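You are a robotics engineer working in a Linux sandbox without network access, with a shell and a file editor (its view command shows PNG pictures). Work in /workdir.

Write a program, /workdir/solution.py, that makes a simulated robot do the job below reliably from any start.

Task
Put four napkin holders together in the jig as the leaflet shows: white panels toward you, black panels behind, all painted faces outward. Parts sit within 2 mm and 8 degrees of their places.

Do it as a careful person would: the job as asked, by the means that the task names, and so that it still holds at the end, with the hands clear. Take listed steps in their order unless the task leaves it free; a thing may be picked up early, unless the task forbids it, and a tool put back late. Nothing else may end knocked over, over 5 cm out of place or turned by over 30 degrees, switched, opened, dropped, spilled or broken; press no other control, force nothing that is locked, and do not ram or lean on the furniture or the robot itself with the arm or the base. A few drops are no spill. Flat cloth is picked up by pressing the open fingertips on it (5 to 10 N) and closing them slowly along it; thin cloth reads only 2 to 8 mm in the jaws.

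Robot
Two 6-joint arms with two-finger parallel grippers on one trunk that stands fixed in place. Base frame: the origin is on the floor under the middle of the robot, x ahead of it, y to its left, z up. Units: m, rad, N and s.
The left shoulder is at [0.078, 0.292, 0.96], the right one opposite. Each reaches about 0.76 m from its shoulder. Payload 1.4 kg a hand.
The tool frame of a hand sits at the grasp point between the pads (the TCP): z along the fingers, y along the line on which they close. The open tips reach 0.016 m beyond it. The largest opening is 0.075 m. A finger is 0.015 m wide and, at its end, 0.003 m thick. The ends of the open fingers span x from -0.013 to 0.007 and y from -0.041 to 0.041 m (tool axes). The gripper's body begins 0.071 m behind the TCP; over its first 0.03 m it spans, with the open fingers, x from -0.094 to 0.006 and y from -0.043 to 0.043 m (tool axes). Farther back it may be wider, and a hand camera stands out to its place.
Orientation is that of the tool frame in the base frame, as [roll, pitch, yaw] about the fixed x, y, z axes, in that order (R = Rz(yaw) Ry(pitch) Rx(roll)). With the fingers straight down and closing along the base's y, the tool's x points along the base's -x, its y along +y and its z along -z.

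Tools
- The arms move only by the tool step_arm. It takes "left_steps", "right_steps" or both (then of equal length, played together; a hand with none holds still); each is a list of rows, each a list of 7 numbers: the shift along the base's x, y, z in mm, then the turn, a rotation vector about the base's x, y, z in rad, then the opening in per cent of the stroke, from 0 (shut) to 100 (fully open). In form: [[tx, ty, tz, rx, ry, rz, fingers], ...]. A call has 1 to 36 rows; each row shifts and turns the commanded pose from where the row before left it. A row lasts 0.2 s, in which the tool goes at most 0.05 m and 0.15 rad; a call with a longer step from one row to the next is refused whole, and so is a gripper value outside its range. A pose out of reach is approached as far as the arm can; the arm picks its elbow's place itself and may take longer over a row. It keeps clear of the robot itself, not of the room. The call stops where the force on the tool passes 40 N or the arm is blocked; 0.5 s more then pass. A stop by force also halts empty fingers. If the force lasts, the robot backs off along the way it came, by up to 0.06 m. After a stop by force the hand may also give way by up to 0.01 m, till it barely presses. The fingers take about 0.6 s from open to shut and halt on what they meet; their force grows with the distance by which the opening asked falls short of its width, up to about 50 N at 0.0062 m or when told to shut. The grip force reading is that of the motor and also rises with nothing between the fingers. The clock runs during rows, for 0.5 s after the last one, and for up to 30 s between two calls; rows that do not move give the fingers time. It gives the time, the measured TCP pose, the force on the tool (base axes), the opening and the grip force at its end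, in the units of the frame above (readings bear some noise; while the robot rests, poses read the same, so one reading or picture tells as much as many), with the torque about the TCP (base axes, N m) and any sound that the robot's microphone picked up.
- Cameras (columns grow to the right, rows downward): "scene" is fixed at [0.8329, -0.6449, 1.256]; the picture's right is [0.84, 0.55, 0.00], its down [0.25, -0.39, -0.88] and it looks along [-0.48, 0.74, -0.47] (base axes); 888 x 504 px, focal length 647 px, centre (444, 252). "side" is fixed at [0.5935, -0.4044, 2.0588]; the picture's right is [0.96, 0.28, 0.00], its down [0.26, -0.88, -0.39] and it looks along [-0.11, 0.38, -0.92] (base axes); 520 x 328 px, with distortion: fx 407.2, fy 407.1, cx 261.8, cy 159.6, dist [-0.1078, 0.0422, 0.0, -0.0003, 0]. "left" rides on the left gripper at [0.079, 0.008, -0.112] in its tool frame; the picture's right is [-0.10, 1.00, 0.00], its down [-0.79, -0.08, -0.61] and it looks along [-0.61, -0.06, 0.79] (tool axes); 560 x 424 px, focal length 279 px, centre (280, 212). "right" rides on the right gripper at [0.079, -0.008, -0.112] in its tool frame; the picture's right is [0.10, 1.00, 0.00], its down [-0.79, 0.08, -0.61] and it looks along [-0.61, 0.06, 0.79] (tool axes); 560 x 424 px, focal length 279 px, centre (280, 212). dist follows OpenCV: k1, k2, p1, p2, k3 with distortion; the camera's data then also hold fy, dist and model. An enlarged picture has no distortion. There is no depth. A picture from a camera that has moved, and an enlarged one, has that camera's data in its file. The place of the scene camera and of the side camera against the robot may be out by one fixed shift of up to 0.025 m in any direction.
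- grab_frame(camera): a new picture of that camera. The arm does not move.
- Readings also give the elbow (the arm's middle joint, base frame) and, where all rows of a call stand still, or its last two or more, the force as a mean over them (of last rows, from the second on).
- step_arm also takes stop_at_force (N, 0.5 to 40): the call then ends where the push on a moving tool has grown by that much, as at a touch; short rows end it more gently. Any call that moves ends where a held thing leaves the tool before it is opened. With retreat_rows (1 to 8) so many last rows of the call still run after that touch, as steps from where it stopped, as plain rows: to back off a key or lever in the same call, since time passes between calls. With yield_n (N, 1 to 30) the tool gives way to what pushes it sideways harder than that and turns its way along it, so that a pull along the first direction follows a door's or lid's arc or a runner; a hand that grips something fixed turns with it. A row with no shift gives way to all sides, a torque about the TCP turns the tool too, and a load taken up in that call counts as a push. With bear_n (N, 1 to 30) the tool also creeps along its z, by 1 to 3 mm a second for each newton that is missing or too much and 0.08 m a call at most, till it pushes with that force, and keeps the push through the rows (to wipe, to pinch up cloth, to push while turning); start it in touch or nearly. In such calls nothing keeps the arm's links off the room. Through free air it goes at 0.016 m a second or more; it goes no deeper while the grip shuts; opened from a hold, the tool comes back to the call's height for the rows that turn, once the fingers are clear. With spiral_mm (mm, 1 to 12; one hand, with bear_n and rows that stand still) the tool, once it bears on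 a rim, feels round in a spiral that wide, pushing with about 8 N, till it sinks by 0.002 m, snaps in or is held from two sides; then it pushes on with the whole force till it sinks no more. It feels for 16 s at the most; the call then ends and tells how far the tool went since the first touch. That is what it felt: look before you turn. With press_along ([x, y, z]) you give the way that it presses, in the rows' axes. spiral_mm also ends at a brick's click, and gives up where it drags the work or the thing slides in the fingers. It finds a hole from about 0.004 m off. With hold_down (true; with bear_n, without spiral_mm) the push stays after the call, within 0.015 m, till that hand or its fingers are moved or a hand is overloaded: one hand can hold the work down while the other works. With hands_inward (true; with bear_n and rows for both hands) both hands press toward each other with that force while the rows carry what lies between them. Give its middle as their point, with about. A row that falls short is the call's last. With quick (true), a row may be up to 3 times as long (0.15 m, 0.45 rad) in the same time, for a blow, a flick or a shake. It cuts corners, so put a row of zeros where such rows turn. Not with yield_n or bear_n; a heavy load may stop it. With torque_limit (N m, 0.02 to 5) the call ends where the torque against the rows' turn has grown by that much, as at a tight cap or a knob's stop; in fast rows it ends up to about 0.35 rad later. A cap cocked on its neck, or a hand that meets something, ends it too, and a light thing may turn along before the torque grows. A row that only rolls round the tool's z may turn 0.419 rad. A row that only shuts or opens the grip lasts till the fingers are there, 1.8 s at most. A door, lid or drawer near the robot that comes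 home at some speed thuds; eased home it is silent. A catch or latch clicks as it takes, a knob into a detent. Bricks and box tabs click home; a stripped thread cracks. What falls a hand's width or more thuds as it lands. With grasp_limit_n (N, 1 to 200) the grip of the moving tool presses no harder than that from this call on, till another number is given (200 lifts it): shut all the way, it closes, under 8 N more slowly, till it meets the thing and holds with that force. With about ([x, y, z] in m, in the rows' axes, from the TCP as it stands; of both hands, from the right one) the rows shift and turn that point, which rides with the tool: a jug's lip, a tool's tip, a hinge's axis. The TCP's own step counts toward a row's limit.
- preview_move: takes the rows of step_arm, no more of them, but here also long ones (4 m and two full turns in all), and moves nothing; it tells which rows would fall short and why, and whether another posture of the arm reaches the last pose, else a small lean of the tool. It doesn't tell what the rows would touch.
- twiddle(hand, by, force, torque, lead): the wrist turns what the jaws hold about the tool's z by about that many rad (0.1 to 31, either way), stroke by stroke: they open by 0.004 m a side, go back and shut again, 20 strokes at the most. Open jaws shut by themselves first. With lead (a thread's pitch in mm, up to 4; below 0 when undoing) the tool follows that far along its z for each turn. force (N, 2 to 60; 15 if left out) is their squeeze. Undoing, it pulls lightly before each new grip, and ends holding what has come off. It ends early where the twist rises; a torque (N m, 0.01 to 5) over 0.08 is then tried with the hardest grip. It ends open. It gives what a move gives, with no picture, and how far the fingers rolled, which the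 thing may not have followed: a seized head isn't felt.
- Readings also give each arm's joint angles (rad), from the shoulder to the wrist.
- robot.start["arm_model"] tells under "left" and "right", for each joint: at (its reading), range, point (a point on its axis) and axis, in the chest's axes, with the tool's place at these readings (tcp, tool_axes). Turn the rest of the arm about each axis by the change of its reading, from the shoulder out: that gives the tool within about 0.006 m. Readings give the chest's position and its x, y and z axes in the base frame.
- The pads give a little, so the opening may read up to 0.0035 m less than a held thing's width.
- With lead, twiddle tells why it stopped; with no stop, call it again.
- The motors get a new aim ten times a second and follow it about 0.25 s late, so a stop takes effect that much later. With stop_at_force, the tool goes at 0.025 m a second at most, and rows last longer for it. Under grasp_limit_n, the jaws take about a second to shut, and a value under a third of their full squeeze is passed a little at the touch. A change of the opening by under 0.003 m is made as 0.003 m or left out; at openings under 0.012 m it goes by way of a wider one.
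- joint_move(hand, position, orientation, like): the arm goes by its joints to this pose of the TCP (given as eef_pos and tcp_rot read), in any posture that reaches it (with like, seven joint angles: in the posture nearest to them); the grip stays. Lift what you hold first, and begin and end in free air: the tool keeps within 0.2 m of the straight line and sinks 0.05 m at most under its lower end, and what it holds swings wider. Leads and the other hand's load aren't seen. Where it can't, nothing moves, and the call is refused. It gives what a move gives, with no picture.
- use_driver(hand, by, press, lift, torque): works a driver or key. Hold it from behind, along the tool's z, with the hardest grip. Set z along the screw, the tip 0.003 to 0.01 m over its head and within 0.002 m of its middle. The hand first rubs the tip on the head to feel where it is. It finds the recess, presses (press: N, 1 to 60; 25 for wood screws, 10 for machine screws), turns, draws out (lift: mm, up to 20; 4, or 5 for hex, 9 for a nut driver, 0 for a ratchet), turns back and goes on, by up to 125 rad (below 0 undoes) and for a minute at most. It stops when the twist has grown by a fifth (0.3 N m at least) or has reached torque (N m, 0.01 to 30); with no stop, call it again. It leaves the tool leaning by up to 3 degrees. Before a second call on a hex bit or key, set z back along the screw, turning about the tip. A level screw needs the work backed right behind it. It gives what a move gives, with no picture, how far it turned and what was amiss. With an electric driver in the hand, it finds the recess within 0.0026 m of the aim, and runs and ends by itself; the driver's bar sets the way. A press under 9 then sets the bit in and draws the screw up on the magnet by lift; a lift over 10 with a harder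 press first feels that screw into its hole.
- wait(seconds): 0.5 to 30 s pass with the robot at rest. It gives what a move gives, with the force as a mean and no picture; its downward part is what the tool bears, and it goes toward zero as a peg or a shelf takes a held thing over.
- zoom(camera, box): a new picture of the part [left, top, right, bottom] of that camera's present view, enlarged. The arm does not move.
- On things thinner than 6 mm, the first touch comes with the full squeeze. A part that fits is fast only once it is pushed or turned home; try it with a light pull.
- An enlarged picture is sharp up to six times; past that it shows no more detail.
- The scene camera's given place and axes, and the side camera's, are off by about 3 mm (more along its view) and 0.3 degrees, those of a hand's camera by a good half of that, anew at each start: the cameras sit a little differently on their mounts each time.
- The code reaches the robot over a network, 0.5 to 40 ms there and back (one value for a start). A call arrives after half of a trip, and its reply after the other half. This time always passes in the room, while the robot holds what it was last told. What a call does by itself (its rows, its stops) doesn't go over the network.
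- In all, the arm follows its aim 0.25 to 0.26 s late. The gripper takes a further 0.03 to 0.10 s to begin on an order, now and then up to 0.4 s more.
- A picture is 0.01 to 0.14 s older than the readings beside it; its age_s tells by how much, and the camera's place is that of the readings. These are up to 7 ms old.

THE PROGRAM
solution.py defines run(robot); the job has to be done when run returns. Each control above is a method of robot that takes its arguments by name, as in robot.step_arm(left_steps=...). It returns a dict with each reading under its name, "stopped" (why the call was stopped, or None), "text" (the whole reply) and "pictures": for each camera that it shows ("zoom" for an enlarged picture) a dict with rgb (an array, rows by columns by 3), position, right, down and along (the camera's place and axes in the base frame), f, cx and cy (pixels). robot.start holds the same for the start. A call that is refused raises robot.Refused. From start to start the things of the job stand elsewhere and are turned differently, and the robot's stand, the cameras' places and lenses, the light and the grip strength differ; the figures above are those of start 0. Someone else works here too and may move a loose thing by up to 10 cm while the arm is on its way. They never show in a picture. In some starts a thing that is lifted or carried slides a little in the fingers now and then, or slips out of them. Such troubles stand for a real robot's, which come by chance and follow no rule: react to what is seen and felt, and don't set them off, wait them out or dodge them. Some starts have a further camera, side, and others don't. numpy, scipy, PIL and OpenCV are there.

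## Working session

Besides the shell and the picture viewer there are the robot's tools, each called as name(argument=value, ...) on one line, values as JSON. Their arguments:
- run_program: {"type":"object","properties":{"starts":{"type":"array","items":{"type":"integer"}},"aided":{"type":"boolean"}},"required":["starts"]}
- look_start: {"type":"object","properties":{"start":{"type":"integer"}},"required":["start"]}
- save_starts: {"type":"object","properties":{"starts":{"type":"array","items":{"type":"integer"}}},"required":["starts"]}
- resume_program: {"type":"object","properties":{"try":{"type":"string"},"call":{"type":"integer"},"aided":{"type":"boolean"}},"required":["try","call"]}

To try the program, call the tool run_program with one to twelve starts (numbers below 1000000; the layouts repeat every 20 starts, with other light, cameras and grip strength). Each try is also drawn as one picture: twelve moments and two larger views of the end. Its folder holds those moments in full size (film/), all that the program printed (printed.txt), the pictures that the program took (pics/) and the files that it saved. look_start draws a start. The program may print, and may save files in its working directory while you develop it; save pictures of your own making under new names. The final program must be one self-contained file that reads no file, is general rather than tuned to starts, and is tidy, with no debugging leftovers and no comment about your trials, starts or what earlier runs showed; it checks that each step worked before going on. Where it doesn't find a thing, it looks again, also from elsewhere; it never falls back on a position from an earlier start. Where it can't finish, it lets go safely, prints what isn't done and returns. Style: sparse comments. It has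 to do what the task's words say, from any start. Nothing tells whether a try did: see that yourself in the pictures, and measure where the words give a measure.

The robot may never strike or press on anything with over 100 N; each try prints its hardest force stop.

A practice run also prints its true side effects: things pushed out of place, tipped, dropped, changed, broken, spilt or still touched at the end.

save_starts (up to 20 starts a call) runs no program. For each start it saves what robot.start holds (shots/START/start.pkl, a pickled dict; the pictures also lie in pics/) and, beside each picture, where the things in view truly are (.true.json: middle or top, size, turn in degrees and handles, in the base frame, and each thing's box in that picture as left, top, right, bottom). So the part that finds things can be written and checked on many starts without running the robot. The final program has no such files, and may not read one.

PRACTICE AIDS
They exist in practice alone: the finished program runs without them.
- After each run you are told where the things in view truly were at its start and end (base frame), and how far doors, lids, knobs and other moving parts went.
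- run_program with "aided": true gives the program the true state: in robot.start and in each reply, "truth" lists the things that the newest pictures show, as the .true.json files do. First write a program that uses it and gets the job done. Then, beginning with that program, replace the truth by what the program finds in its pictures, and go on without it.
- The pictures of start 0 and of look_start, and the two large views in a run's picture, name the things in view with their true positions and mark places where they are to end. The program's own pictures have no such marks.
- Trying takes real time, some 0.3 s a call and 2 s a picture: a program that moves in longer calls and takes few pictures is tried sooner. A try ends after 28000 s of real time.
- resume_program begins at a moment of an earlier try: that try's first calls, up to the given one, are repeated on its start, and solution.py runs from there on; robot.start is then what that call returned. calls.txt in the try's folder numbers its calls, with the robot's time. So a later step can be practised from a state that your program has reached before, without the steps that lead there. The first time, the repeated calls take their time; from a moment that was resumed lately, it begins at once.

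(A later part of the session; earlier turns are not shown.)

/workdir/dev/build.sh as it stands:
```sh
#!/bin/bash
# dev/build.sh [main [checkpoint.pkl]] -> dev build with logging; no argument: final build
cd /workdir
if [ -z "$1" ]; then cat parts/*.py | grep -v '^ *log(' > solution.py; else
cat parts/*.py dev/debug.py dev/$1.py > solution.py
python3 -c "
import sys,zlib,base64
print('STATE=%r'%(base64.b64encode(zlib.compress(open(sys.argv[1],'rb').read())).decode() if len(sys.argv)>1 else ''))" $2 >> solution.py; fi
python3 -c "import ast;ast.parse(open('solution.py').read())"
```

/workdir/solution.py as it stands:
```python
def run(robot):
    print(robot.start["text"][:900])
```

```bash
cd /workdir && cat parts/f_plan.py
```

```text
# ---------------------------------------------------------------- choosing grips

HALF_TURN = rot("z", math.pi)
REGRIP = 20.0
UPRIGHT = 20 * DEG
STRIDE, GYRATION = 4 * MM, 30 * MM
FAR = 0.7


class Grips:
    """Tool poses in a part's frame, the width that they hold, and what speaks against each."""

    def __init__(self, poses, width, cost):
        self.poses, self.width, self.cost = poses, width, cost + np.zeros(len(poses))
        self.opening = min(width + 0.011, STROKE)

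    def where(self, chosen):
        return Grips(self.poses[chosen], self.width, self.cost[chosen])

    def best(self, extra, count):
        """The cheapest few, once this is added to their cost."""
        total = self.cost + extra
        return Grips(self.poses, self.width, total).where(np.argsort(total)[:min(count, np.isfinite(total).sum())])


def edge_grips(top, width, depth, places):
    """Across a lying part whose upper face has the frame top, with the fingertips this deep."""
    along, tilt, cant, veer, flip = grid(np.array(places) * MM, np.arange(-58.5, 59, 6.5) * DEG,
                                         np.array([0, 9, -9]) * DEG, np.array([0, 8, -8]) * DEG, [0, math.pi])
    height = -depth + 6.3 * MM * abs(np.sin(tilt)) - 0.44 * width * abs(np.sin(cant))
    poses = shift(along, 0, height) @ rot("z", veer) @ rot("x", cant) @ rot("z", flip) @ rot("y", math.pi + tilt)
    outmost = abs(along) + width / 2 * abs(veer)
    cost = tilt ** 2 + 20 * abs(along) + 8 * abs(cant) + 10 * abs(veer) + 500 * np.maximum(outmost - 0.042, 0)
    fits = (outmost < 0.047) & ((veer == 0) | (abs(tilt) > 0.7) & (abs(along) > 0.03))
    return Grips(top @ poses @ shift(z=-0.016), width, cost).where(fits)


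def face_grips():
    """On the faces of a panel, from all round its rim."""
    rim = np.array([(x, z) for x in (-38, -26, -13, 0, 13, 26, 38) for z in (11, 57)]
                   + [(x, z) for x in (-38, 38) for z in (26, 42)]
                   + [(x, z) for x in (-49, -45, 45, 49) for z in (52, 58)]) * MM
    spot, tilt, flip = grid(range(len(rim)), np.arange(-180, 180, 7.5) * DEG, [0, math.pi])
    x, z = rim[spot.astype(int)].T
    poses = shift(x, 0, z) @ rot("y", math.pi + tilt) @ rot("z", flip)
    tips, roots = (abs(carry(poses, [[0, 0, depth]])[:, 0] - [0, 0, 0.0344]) for depth in (0.016, -0.024))
    fits = (tips[:, 0] < 0.044) & (tips[:, 2] < 0.028) & ((roots[:, 0] > 0.05) | (roots[:, 2] > 0.0344))
    return Grips(poses, 0.003, 0.5 * tilt ** 2 + 15 * abs(x) + 5000 * np.maximum(abs(x) - 0.04, 0)).where(fits)


GRIPS = {"base": [edge_grips(top, 0.05, 0.0047, [0, 4, -4, 15, -15, 28, -28, 36, -36, 42, -42, 46, -46]) for top in FACES["base"]],
         "white": [face_grips()] + [edge_grips(top, 0.069, 0.0027, [0, 6, -6]) for top in FACES["white"]]}
GRIPS["black"] = GRIPS["white"]


class Place:
    """Where a part belongs: a pocket of the jig, or a pair of slots in the base that lies in a pocket."""

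    def __init__(self, name, kind, T, pocket=None):
        self.name, self.kind, self.local, self.pocket = name, kind, T, pocket
        self.part, self.rightings = None, 0

    @property
    def T(self):
        if self.pocket is None:
            return self.local
        return (self.pocket.part.T if self.pocket.part else self.pocket.local) @ self.local

    def variants(self):
        return [self.T, self.T @ HALF_TURN] if self.kind == "base" else [self.T]


def rise(kind):
    """How far a part is lifted before it travels."""
    return 0.045 if kind == "base" else 0.095


def leans(part, grips):
    return grips.width < 0.01 and part.top[2, 2] > 0.1


def approach(part, grips, back):
    """Tool poses this far back from grips: the jaws come from above, but slide along the faces of a part that leans."""
    tools = part.T @ grips.poses
    return tools @ shift(z=-back) if leans(part, grips) else shift(z=back) @ tools


def held(arm):
    return Grips(arm.grasp[None], arm.width, 0)


def effort(arm, tools, opening, lift, bodies, slack=0, stretch=False):
    """Cost of working at each tool pose and rising from it; infinite where the arm cannot. Slack trims the margins."""
    q = arm.joints(shift(z=np.array([0, 0.15, 0.5, 1]) * lift)[:, None] @ tools)
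    margin = leeway(q, stretch).min(0) + 0.05 * slack
    able = np.flatnonzero(margin > 0)
    for level in q:
        if len(able):
            able = able[arm.room(level[able], bodies, opening) > -(0.4 + 1.5 * slack) * MM]
    cost = np.full(len(tools), np.inf)
    # The robot's own guard halts a hand that comes close to the trunk.
    hand = carry(arm.root @ forward(q[0, able])[-1], hand_skin(opening)[0])
    cramped = 35 * MM - clearance(hand, 0, [Body(TRUNK, arm.cell.chest)], 35 * MM)
    cost[able] = 0.15 / (margin[able] + 0.05) + 15000 * cramped ** 2 + 8 * stretch * np.maximum(0.6 - q[0, able, 2], 0)
    return cost


def blindness(arm, tools, cost, part, bodies):
    """These costs of tool poses at a lying part, raised where other things hide the part from the hand's camera."""
    able = np.flatnonzero(np.isfinite(cost))
    marks = carry(part.top, grid((-1, 0, 1), (-1, 1), 0).T * part.half)
    eyes = (shift(z=0.02) @ tools[able] @ arm.mount)[:, None, :3, 3]
    lines = np.linspace(marks, eyes, 24, axis=2)[:, :, 2:-4].reshape(-1, 18, 3)
    hidden = clearance(lines, 3 * MM, bodies, 1 * MM).reshape(-1, len(marks)) < 0
    return cost + np.bincount(able, 30 * hidden.mean(1) ** 2, len(cost))


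def apart(holding, grips):
    """The room that each grip leaves to a hand that holds the part, also on its way in."""
    first = Body(finger_solids(min(holding.width + 0.021, STROKE)) + PALM, shift(z=1) @ holding.poses[0])
    points, margins = hand_skin(min(grips.width + 0.023, STROKE))
    tools = shift(z=1) @ grips.poses
    return np.min([clearance(carry(tools @ shift(z=-back), points), margins + 4 * MM, [first])
                   for back in (0, 0.02, 0.045)], axis=0)


def relief(points, bodies):
    """How high the bodies stand at these points, as seen from far above."""
    view = View(dict(rgb=np.zeros((1, 1, 3)), f=100, cx=0.5, cy=0.5, position=(0, 0, 100),
                     right=(1, 0, 0), down=(0, -1, 0), along=(0, 0, -1)))
    return 100 - view.cast(points[..., :2] * [1, -1], bodies)[0]


def track(part, spot, way):
    """Level poses of a part's top, stride by stride, as a fingertip goes this way from a spot. Pushed off its middle, it turns."""
    poses = [part.level() @ inv(part.T) @ part.top]
    inward = way @ poses[0][:3, :3]
    for stride in range(50):
        normal = poses[-1][:3, :3] @ inward
        lever = np.cross(spot + stride * STRIDE * way - poses[-1][:3, 3], normal)[2]
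        if abs(lever) > abs(inward[[1, 0, 2]]) @ part.half:
            break
        turn = STRIDE * (normal @ way) / (GYRATION ** 2 + lever ** 2)
        poses.append(nudged(poses[-1], turn * np.r_[GYRATION ** 2 * normal, 0, 0, lever]))
    return np.array(poses)


def shoves(part):
    """Spots on the upright sides of a part, each with the way into it and tool poses from which the shut fingertips push."""
    count, middle = 30000, part.top @ shift(z=-part.half[2])
    heading, tilt, roll, depth = random.uniform((-math.pi, 0, -math.pi, 0), (math.pi, 1.1, math.pi, 7 * MM), (count, 4)).T
    tools = rot("z", heading) @ rot("y", math.pi - tilt) @ rot("z", roll)
    ends = carry(tools, np.vstack([solid.corners for solid in finger_solids(0)[::3]]))
    for side in np.vstack([np.eye(3), -np.eye(3)]):
        way = -middle[:3, :3] @ side * [1, 1, 0]
        if norm(way) < 0.7:
            continue
        way /= norm(way)
        front = ends[np.arange(count), (ends @ (way - [0, 0, 1.4])).argmax(1)]
        flanks = ends - front[:, None]
        overhang = (flanks @ way / np.maximum(flanks[..., 2], 3 * MM)).max(1)
        starts = -front - np.outer(5 * MM + overhang * (depth + part.half[2]), way) - np.outer(depth, [0, 0, 1])
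        along = np.eye(3)[abs(np.cross(way, [0, 0, 1]) @ middle[:3, :3]).argmax()]
        for aside in (0, 0.35, -0.35, 0.7, -0.7):
            spot = carry(middle, (side + aside * along) * part.half)
            cost = tilt ** 2 + 6 * overhang ** 2 + 3 * abs(aside) + 1000 * (7 * MM - depth)
            yield Grips(shift(*(spot + starts).T) @ tools, 0, cost).where(overhang < 1.2), spot, [way]


class Planner:
    def __init__(self, cell):
        self.cell, self.failures = cell, 0

    def surroundings(self, *without):
        return self.cell.scene(*without) + [self.cell.trunk()]

    def picking(self, arm, part, grips, slack=0):
        lift, bodies = rise(part.kind), self.surroundings(part)
        cost = effort(arm, part.T @ grips.poses, grips.opening, lift, bodies, slack, stretch=grips.width > 0.01)
        for back in (0.03, 0.06) if leans(part, grips) else ():
            cost += effort(arm, approach(part, grips, back), grips.opening, 0, bodies, slack)
        return cost if grips.width < 0.01 else blindness(arm, part.T @ grips.poses, cost, part, bodies)

    def placing(self, arm, part, grips, place, slack=0):
        """Cost of setting a part in its place with each grip, for each way round."""
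        cost = np.full((len(place.variants()), len(grips.poses)), np.inf)
        steady = ((abs(grips.poses[:, 0, 3]) < 0.031 + 0.005 * slack) & (grips.poses[:, 2, 2] < -0.6 + 0.06 * slack)
                  & (abs(grips.poses[:, 1, 1]) > 0.9))
        bodies = self.surroundings(part)
        for row, T in zip(cost, place.variants()):
            row[steady] = effort(arm, T @ grips.poses[steady], grips.opening - 0.003, rise(part.kind), bodies, slack)
        return cost

    def setters(self, arm, part, place, count):
        """The best grips with which this arm can set a part in its place."""
        grips = GRIPS[part.kind][0]
        return grips.best(self.placing(arm, part, grips, place).min(0), count)

    def righting(self, place):
        """The arm and the tool pose for taking hold of a panel in its place, near where a hand is now."""
        options = []
        for arm in self.cell.arms:
            grips = GRIPS[place.kind][0]
            cost = grips.cost + self.placing(arm, place.part, grips, place, slack=1)[0]
            for k in np.flatnonzero(np.isfinite(cost)):
                tool = place.T @ grips.poses[k]
                options.append((cost[k] + 30 * amiss(arm.tool, shift(z=0.045) @ tool), arm, tool))
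        if not options:
            raise Setback(f"the {place.name} {place.kind} panel leans out of reach")
        return min(options, key=lambda option: option[0])[1:]

    @staticmethod
    def covers(part, place):
        """Whether a loose part is in the way of a place."""
        column = np.vstack([carry(shift(z=z) @ place.T, SKINS[place.kind]) for z in (0, 0.006, 0.012)])
        return clearance(column[None], 0, [part])[0] < 3 * MM

    def open_places(self, part, places):
        others = [other for other in self.cell.loose() if other is not part]
        return [place for place in places if not any(self.covers(other, place) for other in others)]

    def onward(self, arm, part, grips, places):
        """Cost of getting a part from each grip of this arm into one of the places."""
        if part.kind == "base" and grips.poses[0, 2, 2] < 0:
            cost = np.full(len(grips.poses), REGRIP)
        else:
            own = any(len(self.setters(arm, part, place, 1).poses) for place in places)
            cost = np.full(len(grips.poses), (2 if own else 3) * REGRIP)
            for place in places:
                final = self.setters(arm.other, part, place, 6)
                for k in range(len(final.poses)):
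                    spare = apart(final.where([k]), grips)
                    cost = np.minimum(cost, np.where(spare > 3 * MM, REGRIP + final.cost[k] - 100 * spare + 2, np.inf))
        for place in self.open_places(part, places):
            cost = np.minimum(cost, self.placing(arm, part, grips, place).min(0))
        return cost

    def fetch(self, part, places, slack=0):
        """The cheapest way to pick a part up, as an arm and a grip, or None."""
        options = []
        for arm, grips in itertools.product(self.cell.arms, GRIPS[part.kind]):
            grips = grips.best(self.picking(arm, part, grips, slack), 400)
            if len(grips.poses):
                whim = random.uniform(0, 1.5 * self.failures + 1e-9, len(grips.poses))
                options.append((arm, grips.best(self.onward(arm, part, grips, places) + whim, 1)))
        return min(options, key=lambda option: option[1].cost[0], default=None)

    def resting_spot(self, arm, pockets):
        """A tool pose that lays the held base on free table, whence it can be taken to a pocket."""
        part, bodies = arm.load, self.surroundings()
        x, y, yaw = grid(np.arange(-0.42, 0.43, 0.03), np.arange(-0.16, 0.17, 0.025), np.arange(0, 360, 15) * DEG)
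        spots = shift(x, y, 0.0055) @ rot("z", yaw)
        rim = carry(spots, part.skin * [1, 1, 0] + [0, 0, 0.004])
        spots = spots[(rim[..., 1].min(1) > TABLE_EDGE) & (clearance(rim, 0, bodies) > 9 * MM)]
        closing = arm.grasp[:3, 1] * np.sign(arm.grasp[1, 1])
        grasp = rot("x", -math.atan2(closing[2], closing[1])) @ arm.grasp
        points, margins = hand_skin(0.061)
        lowest = min((carry(grasp, points)[:, 2] - margins).min(), carry(grasp, arm.cargo)[:, 2].min())
        grasp = shift(z=-0.005 - lowest) @ grasp
        cost = effort(arm, spots @ grasp, 0.061, 0.045, bodies)
        spots, cost = spots[np.isfinite(cost)], cost[np.isfinite(cost)]
        onward = 3 * REGRIP + 100 * norm(spots[:, :2, 3] - (self.cell.rig.floor() @ shift(0.4))[:2, 3], axis=1)
        for taker, pocket in itertools.product(self.cell.arms, pockets):
            grips = self.setters(taker, part, pocket, 4)
            for grip, extra in zip(grips.poses, grips.cost):
                onward = np.minimum(onward, effort(taker, spots @ grip, grips.opening + 0.008, 0.045, bodies) + extra)
        if not len(spots):
            raise Setback("no free spot to lay a base on")
        return spots[np.argmin(cost + onward)] @ grasp

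    def meeting(self, giver, places):
        """Where the giver should hold its part out, and the grip with which the other hand takes it."""
        taker, part, bodies = giver.other, giver.load, self.surroundings()
        grips = GRIPS[part.kind][0]
        spare = apart(held(giver), grips)
        grips = grips.best(np.where(spare > 0, -100 * spare, np.inf), 600)
        grips = grips.best(self.onward(taker, part, grips, places), 600)
        ways = shift(z=np.array([0, -0.05]))
        for count in (30, 60, 60, 150, 600):
            chosen = grips.where(grips.cost < grips.cost[:1] + REGRIP / 2) if count < 600 else grips
            chosen = chosen.best(random.uniform(0, count / 100, len(chosen.cost)), count)
            poses = shift(*carry(self.cell.rig.floor(), random.uniform((0.28, -0.2, 0.88), (0.52, 0.2, 1.05), (20000, 3))).T)
            poses[:, :3, :3] = Rotation.random(len(poses), random).as_matrix()
            poses = poses[poses[:, 1, 3] > TABLE_EDGE + 0.05]
            q = giver.joints(poses @ giver.grasp @ ways[:, None])
            keep = np.flatnonzero(leeway(q).min(0) > 0.15)[:60000 // count]
            poses, own, q = poses[keep], leeway(q[:, keep]).min(0), q[0, keep]
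            reach = taker.joints(poses[:, None] @ chosen.poses @ ways[:, None, None])
            other = leeway(reach).min(0)
            cost = (0.3 / own + abs(q - giver.q) @ LEVERS + 6 * poses[:, 2, 3])[:, None] + chosen.cost
            cost = np.where(other > 0.1, cost + 0.3 / np.maximum(other, 0.1), np.inf)
            for i, k in zip(*np.unravel_index(np.argsort(cost, axis=None)[:min(150, np.isfinite(cost).sum())], cost.shape)):
                if (giver.room(q[i, None], bodies, cargo=giver.cargo)[0] > TRANSIT
                        and taker.room(reach[:, i, k], bodies + giver.bodies(q[i])[1:]).min() > 1.5 * TRANSIT):
                    return q[i], chosen.where([k])
        raise Setback("the hands find no way to meet")

    def dumping(self, arm):
        """A tool pose that brings the held part down onto free table, as flat as may be."""
        x, y, heading, tilt, roll = random.uniform((-0.4, -0.15, -3.2, 0, -3.2), (0.4, 0.15, 3.2, 1, 3.2), (4000, 5)).T
        tools = shift(x, y) @ rot("z", heading) @ rot("y", math.pi - tilt) @ rot("z", roll)
        tools[:, 2, 3] = 2 * MM - carry(tools, arm.cargo)[..., 2].min(1)
        cargo, bodies = carry(tools, arm.cargo), self.surroundings()
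        free = (clearance(cargo * [1, 1, 0] + [0, 0, 0.01], 0, bodies) > 9 * MM) & (cargo[..., 1].min(1) > TABLE_EDGE)
        cost = effort(arm, tools[free], arm.width + 0.009, 0.045, bodies) + 100 * cargo[free, :, 2].max(1)
        if not np.isfinite(cost).any():
            raise Setback("no free spot to lay a part on")
        return tools[free][np.argmin(cost)]

    def draws(self, part):
        """Tool poses from which the shut fingertips can draw a lying part along by its face.

        Upright fingertips hold by friction. Slanted ones slide, so they start beside a slot and hook a corner into it.
        """
        count = 100000
        hook = (random.uniform(size=count) < 0.95) & (part.kind == "base")
        heading, roll = random.uniform(-math.pi, math.pi, (2, count))
        tilt = np.where(hook, random.uniform(0.5, 1.1, count), random.uniform(-UPRIGHT, UPRIGHT, count))
        tools = rot("z", heading) @ rot("y", math.pi - tilt) @ rot("z", roll * hook)
        tips = carry(tools, grid((-0.0055, 0.0055), (-0.003, 0.003), (0.016, 0.01)).T)
        weight = np.exp((tips[..., 2].min(1, keepdims=True) - tips[..., 2]) / (0.2 * MM))
        lowest = np.einsum("nk,nkc->nc", weight / weight.sum(1, keepdims=True), tips)
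        flanks = tips - lowest[:, None]
        blunt = (abs(flanks[..., :2]) * [0.25, 0.4] - flanks[..., 2:]).max((1, 2)) > 0.1 * MM
        spots = random.uniform(-1, 1, (count, 3)) * (part.half - 10 * MM) * [1, 1, 0]
        spots[hook] = np.sign(spots[hook]) * [0.028, 0.015, 0]
        tools[:, :3, 3] = spots - lowest
        under = carry(part.top, part.underside)
        gaps = np.minimum(clearance(under[:, None], 0, self.surroundings(part)), under[:, 2] - under[:, 2].min())
        borne = part.underside[gaps < 2.5 * MM, None, :2] + grid((-MM, MM), (-MM, MM)).T
        sides = ConvexHull(borne.reshape(-1, 2)).equations
        overhang = np.maximum((spots[:, :2] @ sides[:, :2].T + sides[:, 2]).max(1) + 3 * MM, 0)
        cost = tilt ** 2 + 20 * norm(spots, axis=1) + 600 * overhang
        return Grips(shift(z=0.002) @ part.top @ tools, 0, cost).where(~(hook & blunt))

    def slides(self, part, spot, way):
        """The poses in which a part comes to rest along its track, up to shortly before anything blocks it."""
        levels, thickness, tops = track(part, spot, way), 2 * part.half[2], []
        grounds = carry(levels, part.underside)
        grounds[..., 2] = relief(grounds, self.cell.scene(part))
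        for level, ground in zip(levels, grounds):
            blocked = tops and carry(inv(tops[-1]), ground)[:, 2].max() > 2.4 * MM - thickness
            if blocked or level[1, 3] < TABLE_EDGE + 0.025 or abs(level[0, 3]) > TABLE_END:
                break
            planes = ConvexHull(np.vstack([ground, [*level[:2, 3], -1]]) - level[:3, 3]).equations
            planes = planes[planes[:, 2] > 0.1]
            *normal, offset = planes[np.argmax(planes[:, 3] / planes[:, 2])]
            tops.append(nudged(level, np.r_[0, 0, (thickness - offset) / normal[2], np.cross([0, 0, 1], normal)]))
        return [top @ inv(part.top) @ part.T for top in tops[:-2]]

    def prospect(self, part, T):
        """What it would cost to go on with a part that lay at T."""
        start, grips = part.T, GRIPS[part.kind][0]
        part.T = T
        ease = np.sort(np.concatenate([grips.cost + self.picking(arm, part, grips) for arm in self.cell.arms]))
        slots = carry(part.top, grid((-0.028, 0.028), (-0.02, 0.02), 0).T)
        distance = min(norm((slots - (self.cell.rig.floor() @ arm.root)[:3, 3])[:, :2], axis=1).min() for arm in self.cell.arms)
        stranded = 100 * distance + 200 * (distance > FAR or not part.on_table) + 5000 * max(distance - FAR, 0)
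        cost = min(ease[12] + 800 * (1 - part.top[2, 2]), stranded)
        part.T = start
        return cost

    def coaxing(self, part):
        """How to slide a part towards where it can be gripped.

        Gives the arm, the tool's first pose, its shift, whether it pushes at a side, and where the part should end.
        """
        bodies, now, best, most = self.surroundings(part), self.prospect(part, part.T), None, -np.inf
        # On the face of a part that is propped up, the fingertips hold only for a short way, and not uphill.
        strokes = [(*stroke, True, 0.7) for stroke in shoves(part)]
        if part.top[2, 2] > 0.8:
            ways = rot("z", np.arange(18) * 20 * DEG)[:, :3, 0]
            strokes.append((self.draws(part), part.top[:3, 3], ways, False, 0.9 if part.on_table else 0.25))
        for (tools, spot, ways, pushes, chance), arm in itertools.product(sorted(strokes, key=lambda s: -s[-1]), self.cell.arms):
            chance *= random.uniform() ** min(self.failures / 8, 1)
            if chance * now <= most:
                continue
            tools = tools.best(np.where(leeway(arm.joints(tools.poses), stretch=True) > 0, 0, np.inf), 2000)
            cost = effort(arm, tools.poses, 0, 0.03, bodies + [part] * pushes, stretch=True)
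            tools = tools.best(blindness(arm, tools.poses, cost, part, bodies), 60)
            for way in ways if len(tools.poses) else ():
                able = tools
                for stride, end in enumerate(self.slides(part, spot, way)):
                    slide = (stride + 2) * STRIDE * way
                    q = arm.joints(shift(*slide) @ able.poses)
                    able = able.where((leeway(q, stretch=True) > 0) & (arm.room(q, bodies, 0) > -0.4 * MM))
                    gain = chance * now - 0.5 * able.cost.min(initial=np.inf) - 20 * norm(slide)
                    if gain <= most or not pushes and end[2, 3] > part.T[2, 3] + 2 * MM:
                        break
                    if stride in ((7, 12, 18, 25, 35, 47) if part.on_table and not pushes else (4, 7, 10, 14, 19)):
                        gain -= chance * self.prospect(part, end)
                        if gain > most:
                            best, most = (arm, able.poses[0], slide, pushes, end), gain
        return best
```

```bash
cd /workdir && head -c 29000 parts/g_job.py
```

```text
# ---------------------------------------------------------------- the job

LEAN, PLAY = 2.5 * DEG, spread(0.5, (3, 0.5, 0.5))


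def squared(part, grasp):
    """A grasp as the closed jaws make it: on the part's middle plane and square to it."""
    axis = np.eye(3)[abs(grasp[:3, 1]).argmax()]
    middle = (part.solids[0].low + part.solids[0].high) / 2
    closing = grasp[:3, 1] * np.sign(grasp[:3, 1] @ axis)
    return nudged(grasp, np.r_[axis * (middle - grasp[:3, 3]), np.cross(closing, axis)])


def sits(part, place):
    limits = np.repeat([MM, DEG], 3) * ((2.5, 2.5, 2, 12, 2, 2) if place.pocket else (1.8, 1.8, 1.4, 1.8, 1.4, 1.6))
    return any(np.all(abs(gap(T, part.T)) < limits) for T in place.variants())


def lean(place):
    return abs(gap(place.T, place.part.T)[3])


class Job:
    def __init__(self, robot):
        self.cell = Cell(robot)
        self.plan = Planner(self.cell)
        rows = [[Place(f"{row} {side}", "base", shift(x, y, 0.0175)) for side, x in (("left", -0.064), ("right", 0.064))]
                for row, y in (("back", 0.046), ("front", -0.046))]
        slots = [("black", shift(y=0.02) @ HALF_TURN), ("white", shift(y=-0.02))]
        # The leaflet's order: all bases, then row by row from the back, black before white.
        self.steps = [rows[0] + rows[1]] + [[Place(pocket.name, kind, T, pocket) for pocket in row]
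                                            for row in rows for kind, T in slots]
        self.places = [place for step in self.steps for place in step]
        self.walls = [place for place in self.places if place.pocket]
        self.fumbles = 0

    # -- taking

    def sight(self, arm, part, needed=False):
        """Find a part again from close by. Unless that is needed, it may be hidden."""
        view = arm.shoot(arm.frame(carry(part.T, part.corners), 190))
        priors = [spread((0.5, 0.3, 0.2), (1, 0.2, 0.3))] if part.racked else [spread(2, 3), spread(6, 7)]
        seen = self.cell.refit(part, [view], priors)
        if seen is False or needed and not seen:
            self.cell.lose(part)
        return view

    def arrive(self, arm, part, tool, opening):
        """Go to a tool pose near a part, and tell whether the part lies as expected."""
        planned = part.T
        arm.other.park()
        arm.grip(opening)
        arm.travel(arm.joints(tool))
        if not arm.locate().placed and part.racked:
            raise Setback("the rack is not to be made out")
        self.cell.ground(part, self.sight(arm, part, needed=part.top[2, 2] > 0.8))
        return amiss(planned, part.T) < 5 * MM

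    def clasp(self, arm, part, width):
        before = arm.asked
        arm.grip(0)
        if not max(width - 0.0045, 1.2 * MM) < arm.opening < width + 0.003:
            arm.grip(before)
            raise Setback(f"the {arm.side} hand did not get the {part.kind} part")
        arm.load, arm.width, arm.grasp = part, width, squared(part, inv(part.T) @ arm.tool)
        part.racked = False
        self.cell.sync()

    def pick(self, arm, part, grip):
        lift, bodies = rise(part.kind), self.plan.surroundings(part)
        for opening in np.minimum(grip.opening + np.array([0.009, 0.004, 0]), STROKE):
            if np.isfinite(effort(arm, part.T @ grip.poses, opening, lift, bodies, stretch=True)[0]):
                break
        by_faces = grip.width < 0.01

        def tool(back):
            return approach(part, grip, back)[0]

        def look():
            return arm.locate() if by_faces else self.sight(arm, part)

        as_planned = self.arrive(arm, part, tool(0.06 if leans(part, grip) else lift), opening)
        if not as_planned and np.isinf(effort(arm, part.T @ grip.poses, opening, lift, bodies, 1, stretch=True)[0]):
            return
        arm.steer(lambda: tool(0.04 if by_faces else 0.016), look, 2 * MM)
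        arm.steer(lambda: tool(0), look, 1.5 * MM, 3, pace=5 * MM, stop_at_force=28)
        if amiss(arm.tool, tool(0)) > 5.5 * MM or not by_faces and (arm.tool - tool(0))[2, 3] > 2.8 * MM:
            arm.balk(arm.joints(tool(0)))
        log("   GRIP err", gap(tool(0), arm.tool) * U)
        self.clasp(arm, part, grip.width)
        start = arm.tool
        arm.move(shift(z=0.024 if by_faces else 0.018) @ start, pace=4 * MM)
        arm.move(shift(z=lift) @ start)

    def drag(self, part):
        """Slide a part over the table with the shut fingertips, at its side or on its face."""
        way = self.plan.coaxing(part)
        if way is None:
            raise Setback(f"a {part.kind} part lies out of reach")
        arm, touch, slide, pushes, end = way
        grip = inv(part.T) @ touch
        log("   STROKE", arm.side, "push" if pushes else "draw", six(touch), slide / MM, "to", six(end))

        def look():
            self.cell.ground(part, self.sight(arm, part))

        as_planned = self.arrive(arm, part, shift(z=0.03) @ touch, 0)
        if not as_planned and np.isinf(effort(arm, part.T @ grip[None], 0, 0.03, self.plan.surroundings(part), 1.5, True)[0]):
            return
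        for height in (0.012, 0.001) if pushes else (0.003,):
            arm.steer(lambda: shift(z=height) @ part.T @ grip, look, 1.8 * MM, stop_at_force=28)
        way = [arm.tool]
        if not pushes:
            tip = inv(part.top) @ part.T @ grip @ shift(z=0.016)
            hooks = -tip[2, 2] < math.cos(UPRIGHT) - 0.01
            way.append(shift(z=(part.T @ grip - arm.tool)[2, 3] - (0.011 if hooks else 0.005)) @ arm.tool)
            way.append(shift(*part.top[:3, 1] * np.sign(tip[1, 3]) * 0.012 * hooks) @ way[-1])
        way.append(shift(*slide) @ way[-1])
        arm.follow(way + [shift(z=0.015) @ way[-1]], 4 * MM, stop_at_force=28)
        arm.move(shift(z=0.03) @ arm.tool)
        part.T = end
        self.cell.forget(part)
        self.plan.failures += 0.5

    # -- holding

    def gauge(self, arm, views):
        """Correct the held part's pose in the hand from pictures."""
        slides = [spread((2, 0.5, 2), (0.6, 2, 0.6), arm.tool), spread((8, 3, 8), (3, 10, 3), arm.tool)]
        pads = arm.tool @ shift(z=0.01)
        swivels = pads @ rot("y", np.array([22, -22, 44, -44, 66, -66, 88, -88]) * DEG) @ inv(pads) @ arm.load.T
        if not self.cell.refit(arm.load, views, slides, swivels):
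            raise Setback(f"the {arm.load.kind} part is not to be made out in the hand")
        arm.grasp = inv(arm.load.T) @ arm.tool

    @staticmethod
    def release(arm):
        start, arm.load = arm.tool, None
        arm.grip(arm.width + 0.009)
        arm.move(shift(z=0.045) @ start, pace=8 * MM)

    def lay_down(self, arm, tool):
        arm.other.park()
        arm.travel(arm.joints(shift(z=0.045) @ tool))
        arm.locate()
        arm.steer(lambda: tool, arm.locate, 1.5 * MM, 3, pace=6 * MM, stop_at_force=20)
        self.release(arm)

    def discard(self, arm):
        part = arm.load
        self.lay_down(arm, self.plan.dumping(arm))
        self.cell.forget(part)

    def hand_over(self, giver, places):
        taker, part = giver.other, giver.load
        q, grip = self.plan.meeting(giver, places)
        taker.park()
        giver.travel(q)
        giver.locate()
        taker.grip(grip.width + 0.023)

        def tool(back):
            return part.T @ grip.poses[0] @ shift(z=-back)

        # The taker sees the part edge on as it closes in, so it has a look at the face beforehand.
        face = part.T @ FACES[part.kind][0]
        towards = (tool(0.05) @ taker.mount - face)[:3, 3]
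        towards /= norm(towards)
        normal = face[:3, 2] * np.sign(face[:3, 2] @ (towards + [0, 0, 1]))
        facing = towards + 0.8 * normal + [0, 0, 0.4]
        taker.face([face[:3, 3] + 0.006 * normal], span=(0.17, 0.24), facing=facing)
        self.gauge(giver, [taker.shoot(taker.frame(carry(part.T, part.corners), 190))])
        taker.travel(taker.joints(tool(0.05)))
        taker.steer(lambda: tool(0.035), None, 3 * MM)
        try:
            taker.steer(lambda: tool(0), None, 2 * MM, 3, pace=6 * MM, stop_at_force=20)
            self.clasp(taker, part, grip.width)
        except Setback:
            taker.move(tool(0.05), pace=8 * MM)
            raise
        giver.load = None
        giver.grip(giver.width + 0.021)
        giver.move(giver.tool @ shift(z=-0.05), pace=8 * MM)

    # -- setting in

    def lay_in(self, arm, home, look):
        """Dip one corner of a base into its pocket, then lay it flat against the end wall and the side wall in turn."""
        signs = np.array([(1, 1, 0), (1, -1, 0), (-1, 1, 0), (-1, -1, 0)])
        corners = signs * [0.05, 0.025, 0] - [0, 0, 0.0055]
        pivots = shift(*corners.T)
        edges = home @ pivots @ rot("x", -7 * DEG * signs[:, 1]) @ inv(pivots)
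        dips = edges @ pivots @ rot("y", 3.5 * DEG * signs[:, 0]) @ inv(pivots)
        cost = effort(arm, shift(z=0.006) @ dips @ arm.grasp, 0.05, 0.01, self.plan.surroundings(), slack=1)
        k = np.argmin(cost + random.uniform(0, 0.2, 4))
        dip, edge = dips[k], edges[k]

        def tool(T, along, across, up=1.2):
            return shift(*(home[:3, :3] @ (signs[k] * [along, across, 0]) + [0, 0, up]) * MM) @ T @ arm.grasp

        def heights():
            return (carry(arm.load.T, corners) - carry(home, corners))[:, 2]

        arm.steer(lambda: tool(dip, -3, -3, 7), look, 3 * MM, 2)
        for _ in range(3):
            arm.move(tool(dip, -3, -3), pace=2.5 * MM)
            look()
            if heights()[k] < 2.5 * MM:
                break
        # It hovers meanwhile: pressed down, it would not slide, and pressed sideways, it would not sink.
        arm.follow([arm.tool, tool(dip, 4, -3), tool(edge, 3.5, -3), tool(edge, 0, -2), tool(edge, 0, 4),
                    tool(home, 0, 3.5), tool(home, 0, 0, 0), tool(home, 0, 0, -3)], 2 * MM)
        look()
        return heights().max() < 2.4 * MM

    @staticmethod
    def slot_in(arm, place, look):
        """Lower a panel's tabs into their slots; where they land beside them, lift, correct and lower again."""
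        def tool(height):
            return shift(z=height) @ place.T @ arm.grasp

        arm.steer(lambda: tool(0.008), look, 1.6 * MM, 3)
        way = [arm.tool]
        for _ in range(6):
            step = damped(gap(arm.load.T, place.T)) * [1, 1, 0, 1, 1, 1]
            above = nudged(way[-1], step) if len(way) > 1 else nudged(arm.tool, step)
            depth = 0.011 if len(way) > 1 else (arm.load.T - place.T)[2, 3] + 0.0025
            arm.follow(way + [above, shift(z=-depth) @ above], 1.8 * MM)
            look()
            log("   LAND", gap(place.T, arm.load.T) * U)
            if (arm.load.T - place.T)[2, 3] > 7.5 * MM:
                return False
            if (arm.load.T - place.T)[2, 3] < 3 * MM:
                for _ in range(3):
                    if carry(inv(place.T) @ arm.load.T, [[-0.04, 0, 0], [0.04, 0, 0]])[:, 2].max() < 1 * MM:
                        return True
                    arm.move(shift(z=-0.002) @ tool(0), pace=1 * MM)
                    look()
                return False
            way = [arm.tool, shift(z=0.011) @ arm.tool]
        return False

    def insert(self, arm, place):
        cell, part, helper = self.cell, arm.load, arm.other
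        way = np.argmin(self.plan.placing(arm, part, held(arm), place, slack=1))

        def tool(height):
            return shift(z=height) @ place.variants()[way] @ arm.grasp

        helper.park()
        arm.travel(arm.joints(tool(rise(part.kind))))
        arm.locate()
        around = carry(place.T, grid((-0.06, 0.06), (-0.03, 0.03), (-0.005, 0.02)).T)
        if place.pocket:
            arm.move(tool(0.03))
            helper.face(carry(place.T, grid((-0.04, 0, 0.04), 0, 0.004).T), span=(0.16, 0.24),
                        facing=(0, -0.82, 0.57), bodies=arm.bodies(arm.joints(tool(0))))

        def second_view():
            return [helper.locate(helper.frame(np.vstack([around, carry(part.T, part.corners)])))] if place.pocket else []

        def look():
            views = [arm.locate(arm.frame(around, 260))] + second_view()
            if not any(view.placed for view in views):
                raise Setback("the jig is not to be made out")
            if place.pocket:
                cell.refit(place.pocket.part, views, [spread((0.3, 0.3, 0.02), (0.02, 0.02, 0.3))])
            self.gauge(arm, views)
            log("   LOOK err", gap(place.variants()[way], part.T) * U)
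            return views

        for _ in range(4):
            self.verify(look())
            if not np.isfinite(self.plan.placing(arm, part, held(arm), place, slack=1.5)[way, 0]):
                raise Setback(f"the {part.kind} part lies badly in the hand")
            arm.steer(lambda: tool(0.014), look, 4 * MM)
            if self.slot_in(arm, place, look) if place.pocket else self.lay_in(arm, place.variants()[way], look):
                break
            arm.move(shift(z=0.016) @ arm.tool, pace=5 * MM)
        else:
            raise Setback(f"the {part.kind} part does not go in")
        self.release(arm)
        cell.wait(1.5)
        views = [arm.locate(arm.frame(around, 260))] + second_view()
        if not cell.refit(part, views, [PLAY if place.pocket else spread(1, 1.5), spread(5, 6)]):
            cell.lose(part)
        log("   FINAL err", gap(place.variants()[way], part.T) * U)
        if not sits(part, place):
            raise Setback(f"the {part.kind} part does not sit")
        if not place.pocket:
            part.T = part.T @ HALF_TURN if way else part.T
            part.T = nudged(place.T, gap(place.T, part.T) * [1, 1, 0, 0, 0, 1])
        place.part, part.seat, self.plan.failures = part, place, 0
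        arm.barred, helper.barred = [], []
        self.verify(views, place)
        self.steady(place)

    # -- keeping the panels up

    def verify(self, views, *known):
        """Check on the panels that stand; open the place of one that the pictures show to have left it."""
        views = [view for view in views if view.placed]
        for place in self.walls[::-1]:
            part = place.part
            if part and views and place not in known:
                seen = self.cell.refit(part, views, [PLAY])
                log("   VERIFY", place.kind, place.name, seen, gap(place.T, part.T) * U)
                if seen is False or not sits(part, place):
                    place.part = part.seat = None
                    self.cell.lose(part)

    def right(self, place):
        """The slots leave a panel room to lean; taking hold of it from above sets it upright."""
        place.rightings += 1
        arm, tool = self.plan.righting(place)
        raised = shift(z=0.045) @ tool
        if arm.room(arm.joints(np.array([tool, raised])), arm.other.bodies()).min() < TRANSIT:
            arm.other.park()
        arm.grip(0.021)
        arm.travel(arm.joints(raised))
        arm.steer(lambda: raised, arm.locate, 2 * MM)
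        arm.steer(lambda: shift(z=0.002) @ tool, arm.locate, 1.5 * MM, 2, pace=6 * MM, stop_at_force=20)
        arm.grip(0)
        arm.width, place.part.T = 0.003, place.T
        arm.move(shift(z=-0.002) @ arm.tool)
        self.release(arm)
        self.cell.wait(1.5)
        self.verify([arm.locate(arm.frame(carry(place.T, grid((-0.06, 0.06), (-0.045, 0.045), (0, 0.04)).T), 260))])

    def steady(self, touched=None):
        """Set upright the panels that lean, the worst first; True if there was none."""
        for count in itertools.count():
            leaning = [place for place in self.walls if place.part and place.rightings < 12
                       and lean(place) > LEAN * (0.6 if place is touched else 1)]
            if not leaning:
                return count == 0
            touched = max(leaning, key=lean)
            self.right(touched)

    # -- the whole

    def deliver(self, arm):
        """Set the held part in; where this grip is unfit or has failed twice, change it."""
        part, plan = arm.load, self.plan
        places = plan.open_places(part, self.due(part.kind))
        if not places or self.fumbles >= 5:
            return self.discard(arm)
        if arm.width > 0.01:
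            with contextlib.suppress(Setback):
                self.gauge(arm, [arm.shoot(arm.frame(carry(part.T, part.corners)))])
        costs = [plan.placing(arm, part, held(arm), place, slack=1).min() for place in places]
        log("HOLD", arm.side, six(arm.grasp), np.array(costs))
        if np.isfinite(costs).any() and self.fumbles != 2:
            return self.insert(arm, places[np.argmin(costs)])
        if part.kind == "base" and arm.grasp[2, 2] < 0:
            return self.lay_down(arm, plan.resting_spot(arm, [pocket for pocket in self.steps[0] if not pocket.part]))
        return self.hand_over(arm, places)

    def choose(self, places):
        """Pick up the most fitting part for one of these places, or make one fit to be picked up."""
        cell, plan, kind, options = self.cell, self.plan, places[0].kind, []
        for part in cell.loose(kind):
            way = plan.fetch(part, places)
            if not way and part.top[2, 2] < 0.8:
                way = plan.fetch(part, places, slack=1) or plan.fetch(part, places, slack=2.5)
            if not way and part.racked:
                continue
            cost = way[1].cost[0] if way else 5 * REGRIP + random.uniform(0, 1 + 10 * plan.failures)
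            cost -= 6 * REGRIP * any(plan.covers(part, place) for place in places) + 3 * REGRIP * (not part.racked)
            # Far black panels go first, while the hand can lean over the jig; near white ones while places are many.
            options.append((cost + {"base": 0, "black": -2000, "white": 100}[kind] * part.T[1, 3], part, way))
        if not options:
            raise Setback(f"the {kind} parts are out of reach")
        _, part, way = min(options, key=lambda option: option[0])
        log("CHOOSE", kind, six(part.T), [round(o[0], 1) for o in options], way and (way[0].side, six(way[1].poses[0]), way[1].cost))
        if way:
            self.pick(way[0], part, way[1])
        else:
            self.drag(part)

    def inspect(self):
        """Look the holders over from both sides; True if nothing has to be put right."""
        views = []
        for arm in self.cell.nearest_arms(np.zeros(3))[::-1]:
            arm.other.park()
            side = -0.45 if arm.side == "left" else 0.45
            try:
                arm.face([[0, 0, 0.1]], span=(0.2, 0.28), facing=(side, -0.45, 0.77))
            except Setback:
                continue
            views.append(arm.locate(arm.frame(grid((-0.13, 0.13), (-0.09, 0.09), (0, 0.09)).T)))
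        if not any(view.placed for view in views):
            raise Setback("the holders are not to be made out")
        self.verify(views)
        return self.steady()

    def withdraw(self):
        """Let go of what has tumbled in the jaws, and lift the hands that are down among things."""
        for arm in self.cell.arms:
            if not arm.load and not arm.asked and arm.opening > 1.5 * MM:
                arm.grip(0.03)
            if arm.room(arm.q[None], self.cell.scene(), cargo=arm.cargo)[0] < TRANSIT:
                arm.move(shift(z=0.045) @ arm.tool, pace=8 * MM)

    def due(self, kind=None):
        """The open places of the first step that is not held up by a stray part of another kind."""
        steps = [[place for place in step if not place.part and kind in (None, place.kind)] for step in self.steps]
        for places in filter(None, steps):
            strays = [part for part in self.cell.loose() if part.kind != places[0].kind]
            if not places[0].pocket or not any(self.plan.covers(part, place) for part in strays for place in places):
                return places
        return next(filter(None, steps), [])

    def recover(self):
        """Find the missing parts. A panel that turns out to stand in its place stays there."""
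        places = [place for place in self.places if not place.part]
        self.cell.search(RACKS + [(place.kind, place.T) for place in places])
        for place in places:
            for part in self.cell.loose(place.kind):
                if place.pocket and sits(part, place):
                    place.part, part.seat = part, place

    def advance(self):
        """Do what comes next; True once all is done and checked."""
        holder = next((arm for arm in self.cell.arms if arm.load), None)
        if self.cell.missing():
            self.recover()
        elif holder:
            self.deliver(holder)
        elif self.due():
            self.choose(self.due())
        else:
            return self.inspect()
        return False

    def work(self):
        for _ in range(250):
            try:
                if self.plan.failures:
                    self.withdraw()
                if self.advance():
                    return
                self.fumbles = 0
            except (Setback, self.cell.robot.Refused) as reason:
                log("SETBACK", reason)
                self.plan.failures += 1
                self.fumbles += 1
                if self.plan.failures > 16:
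                    raise
        raise Setback("the work makes no headway")

    def leave(self):
        """Lay down whatever is still held, and take the hands clear."""
        for arm in sorted(self.cell.arms, key=lambda arm: arm.load is not None) * 2:
            with contextlib.suppress(Setback, self.cell.robot.Refused):
                self.withdraw()
                if arm.load:
                    self.discard(arm)
                arm.park()


def run(robot):
    job = Job(robot)
    try:
        job.cell.survey()
        job.work()
    except Exception as reason:
        print(f"Stopped: {reason}.")
    if job.cell.rig:
        job.leave()
    undone = [f"{place.name} {place.kind}" for place in job.places if not place.part or lean(place) > LEAN]
    print(f"Not done: {', '.join(undone)}." if undone else "The four napkin holders are put together.")
```

```bash
cd /workdir && cat dev/main_t.py && dev/build.sh main_t && wc -l solution.py
```

```text
def run(robot):
    DUMP["fits"]=DUMPALL; ROBOT[0]=robot
    t=time.process_time()
    job=restore(STATE) if STATE else Job(robot); cell=job.cell
    try:
        if not STATE: cell.survey()
        job.work()
        print("DONE")
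    except Setback as e: print("GAVE UP",e)
    except Exception: traceback.print_exc()
    if cell.rig: job.leave()
    print("cpu %.0f"%(time.process_time()-t), "setbacks:", SETBACKS)
DUMPALL=True
2285 solution.py
```

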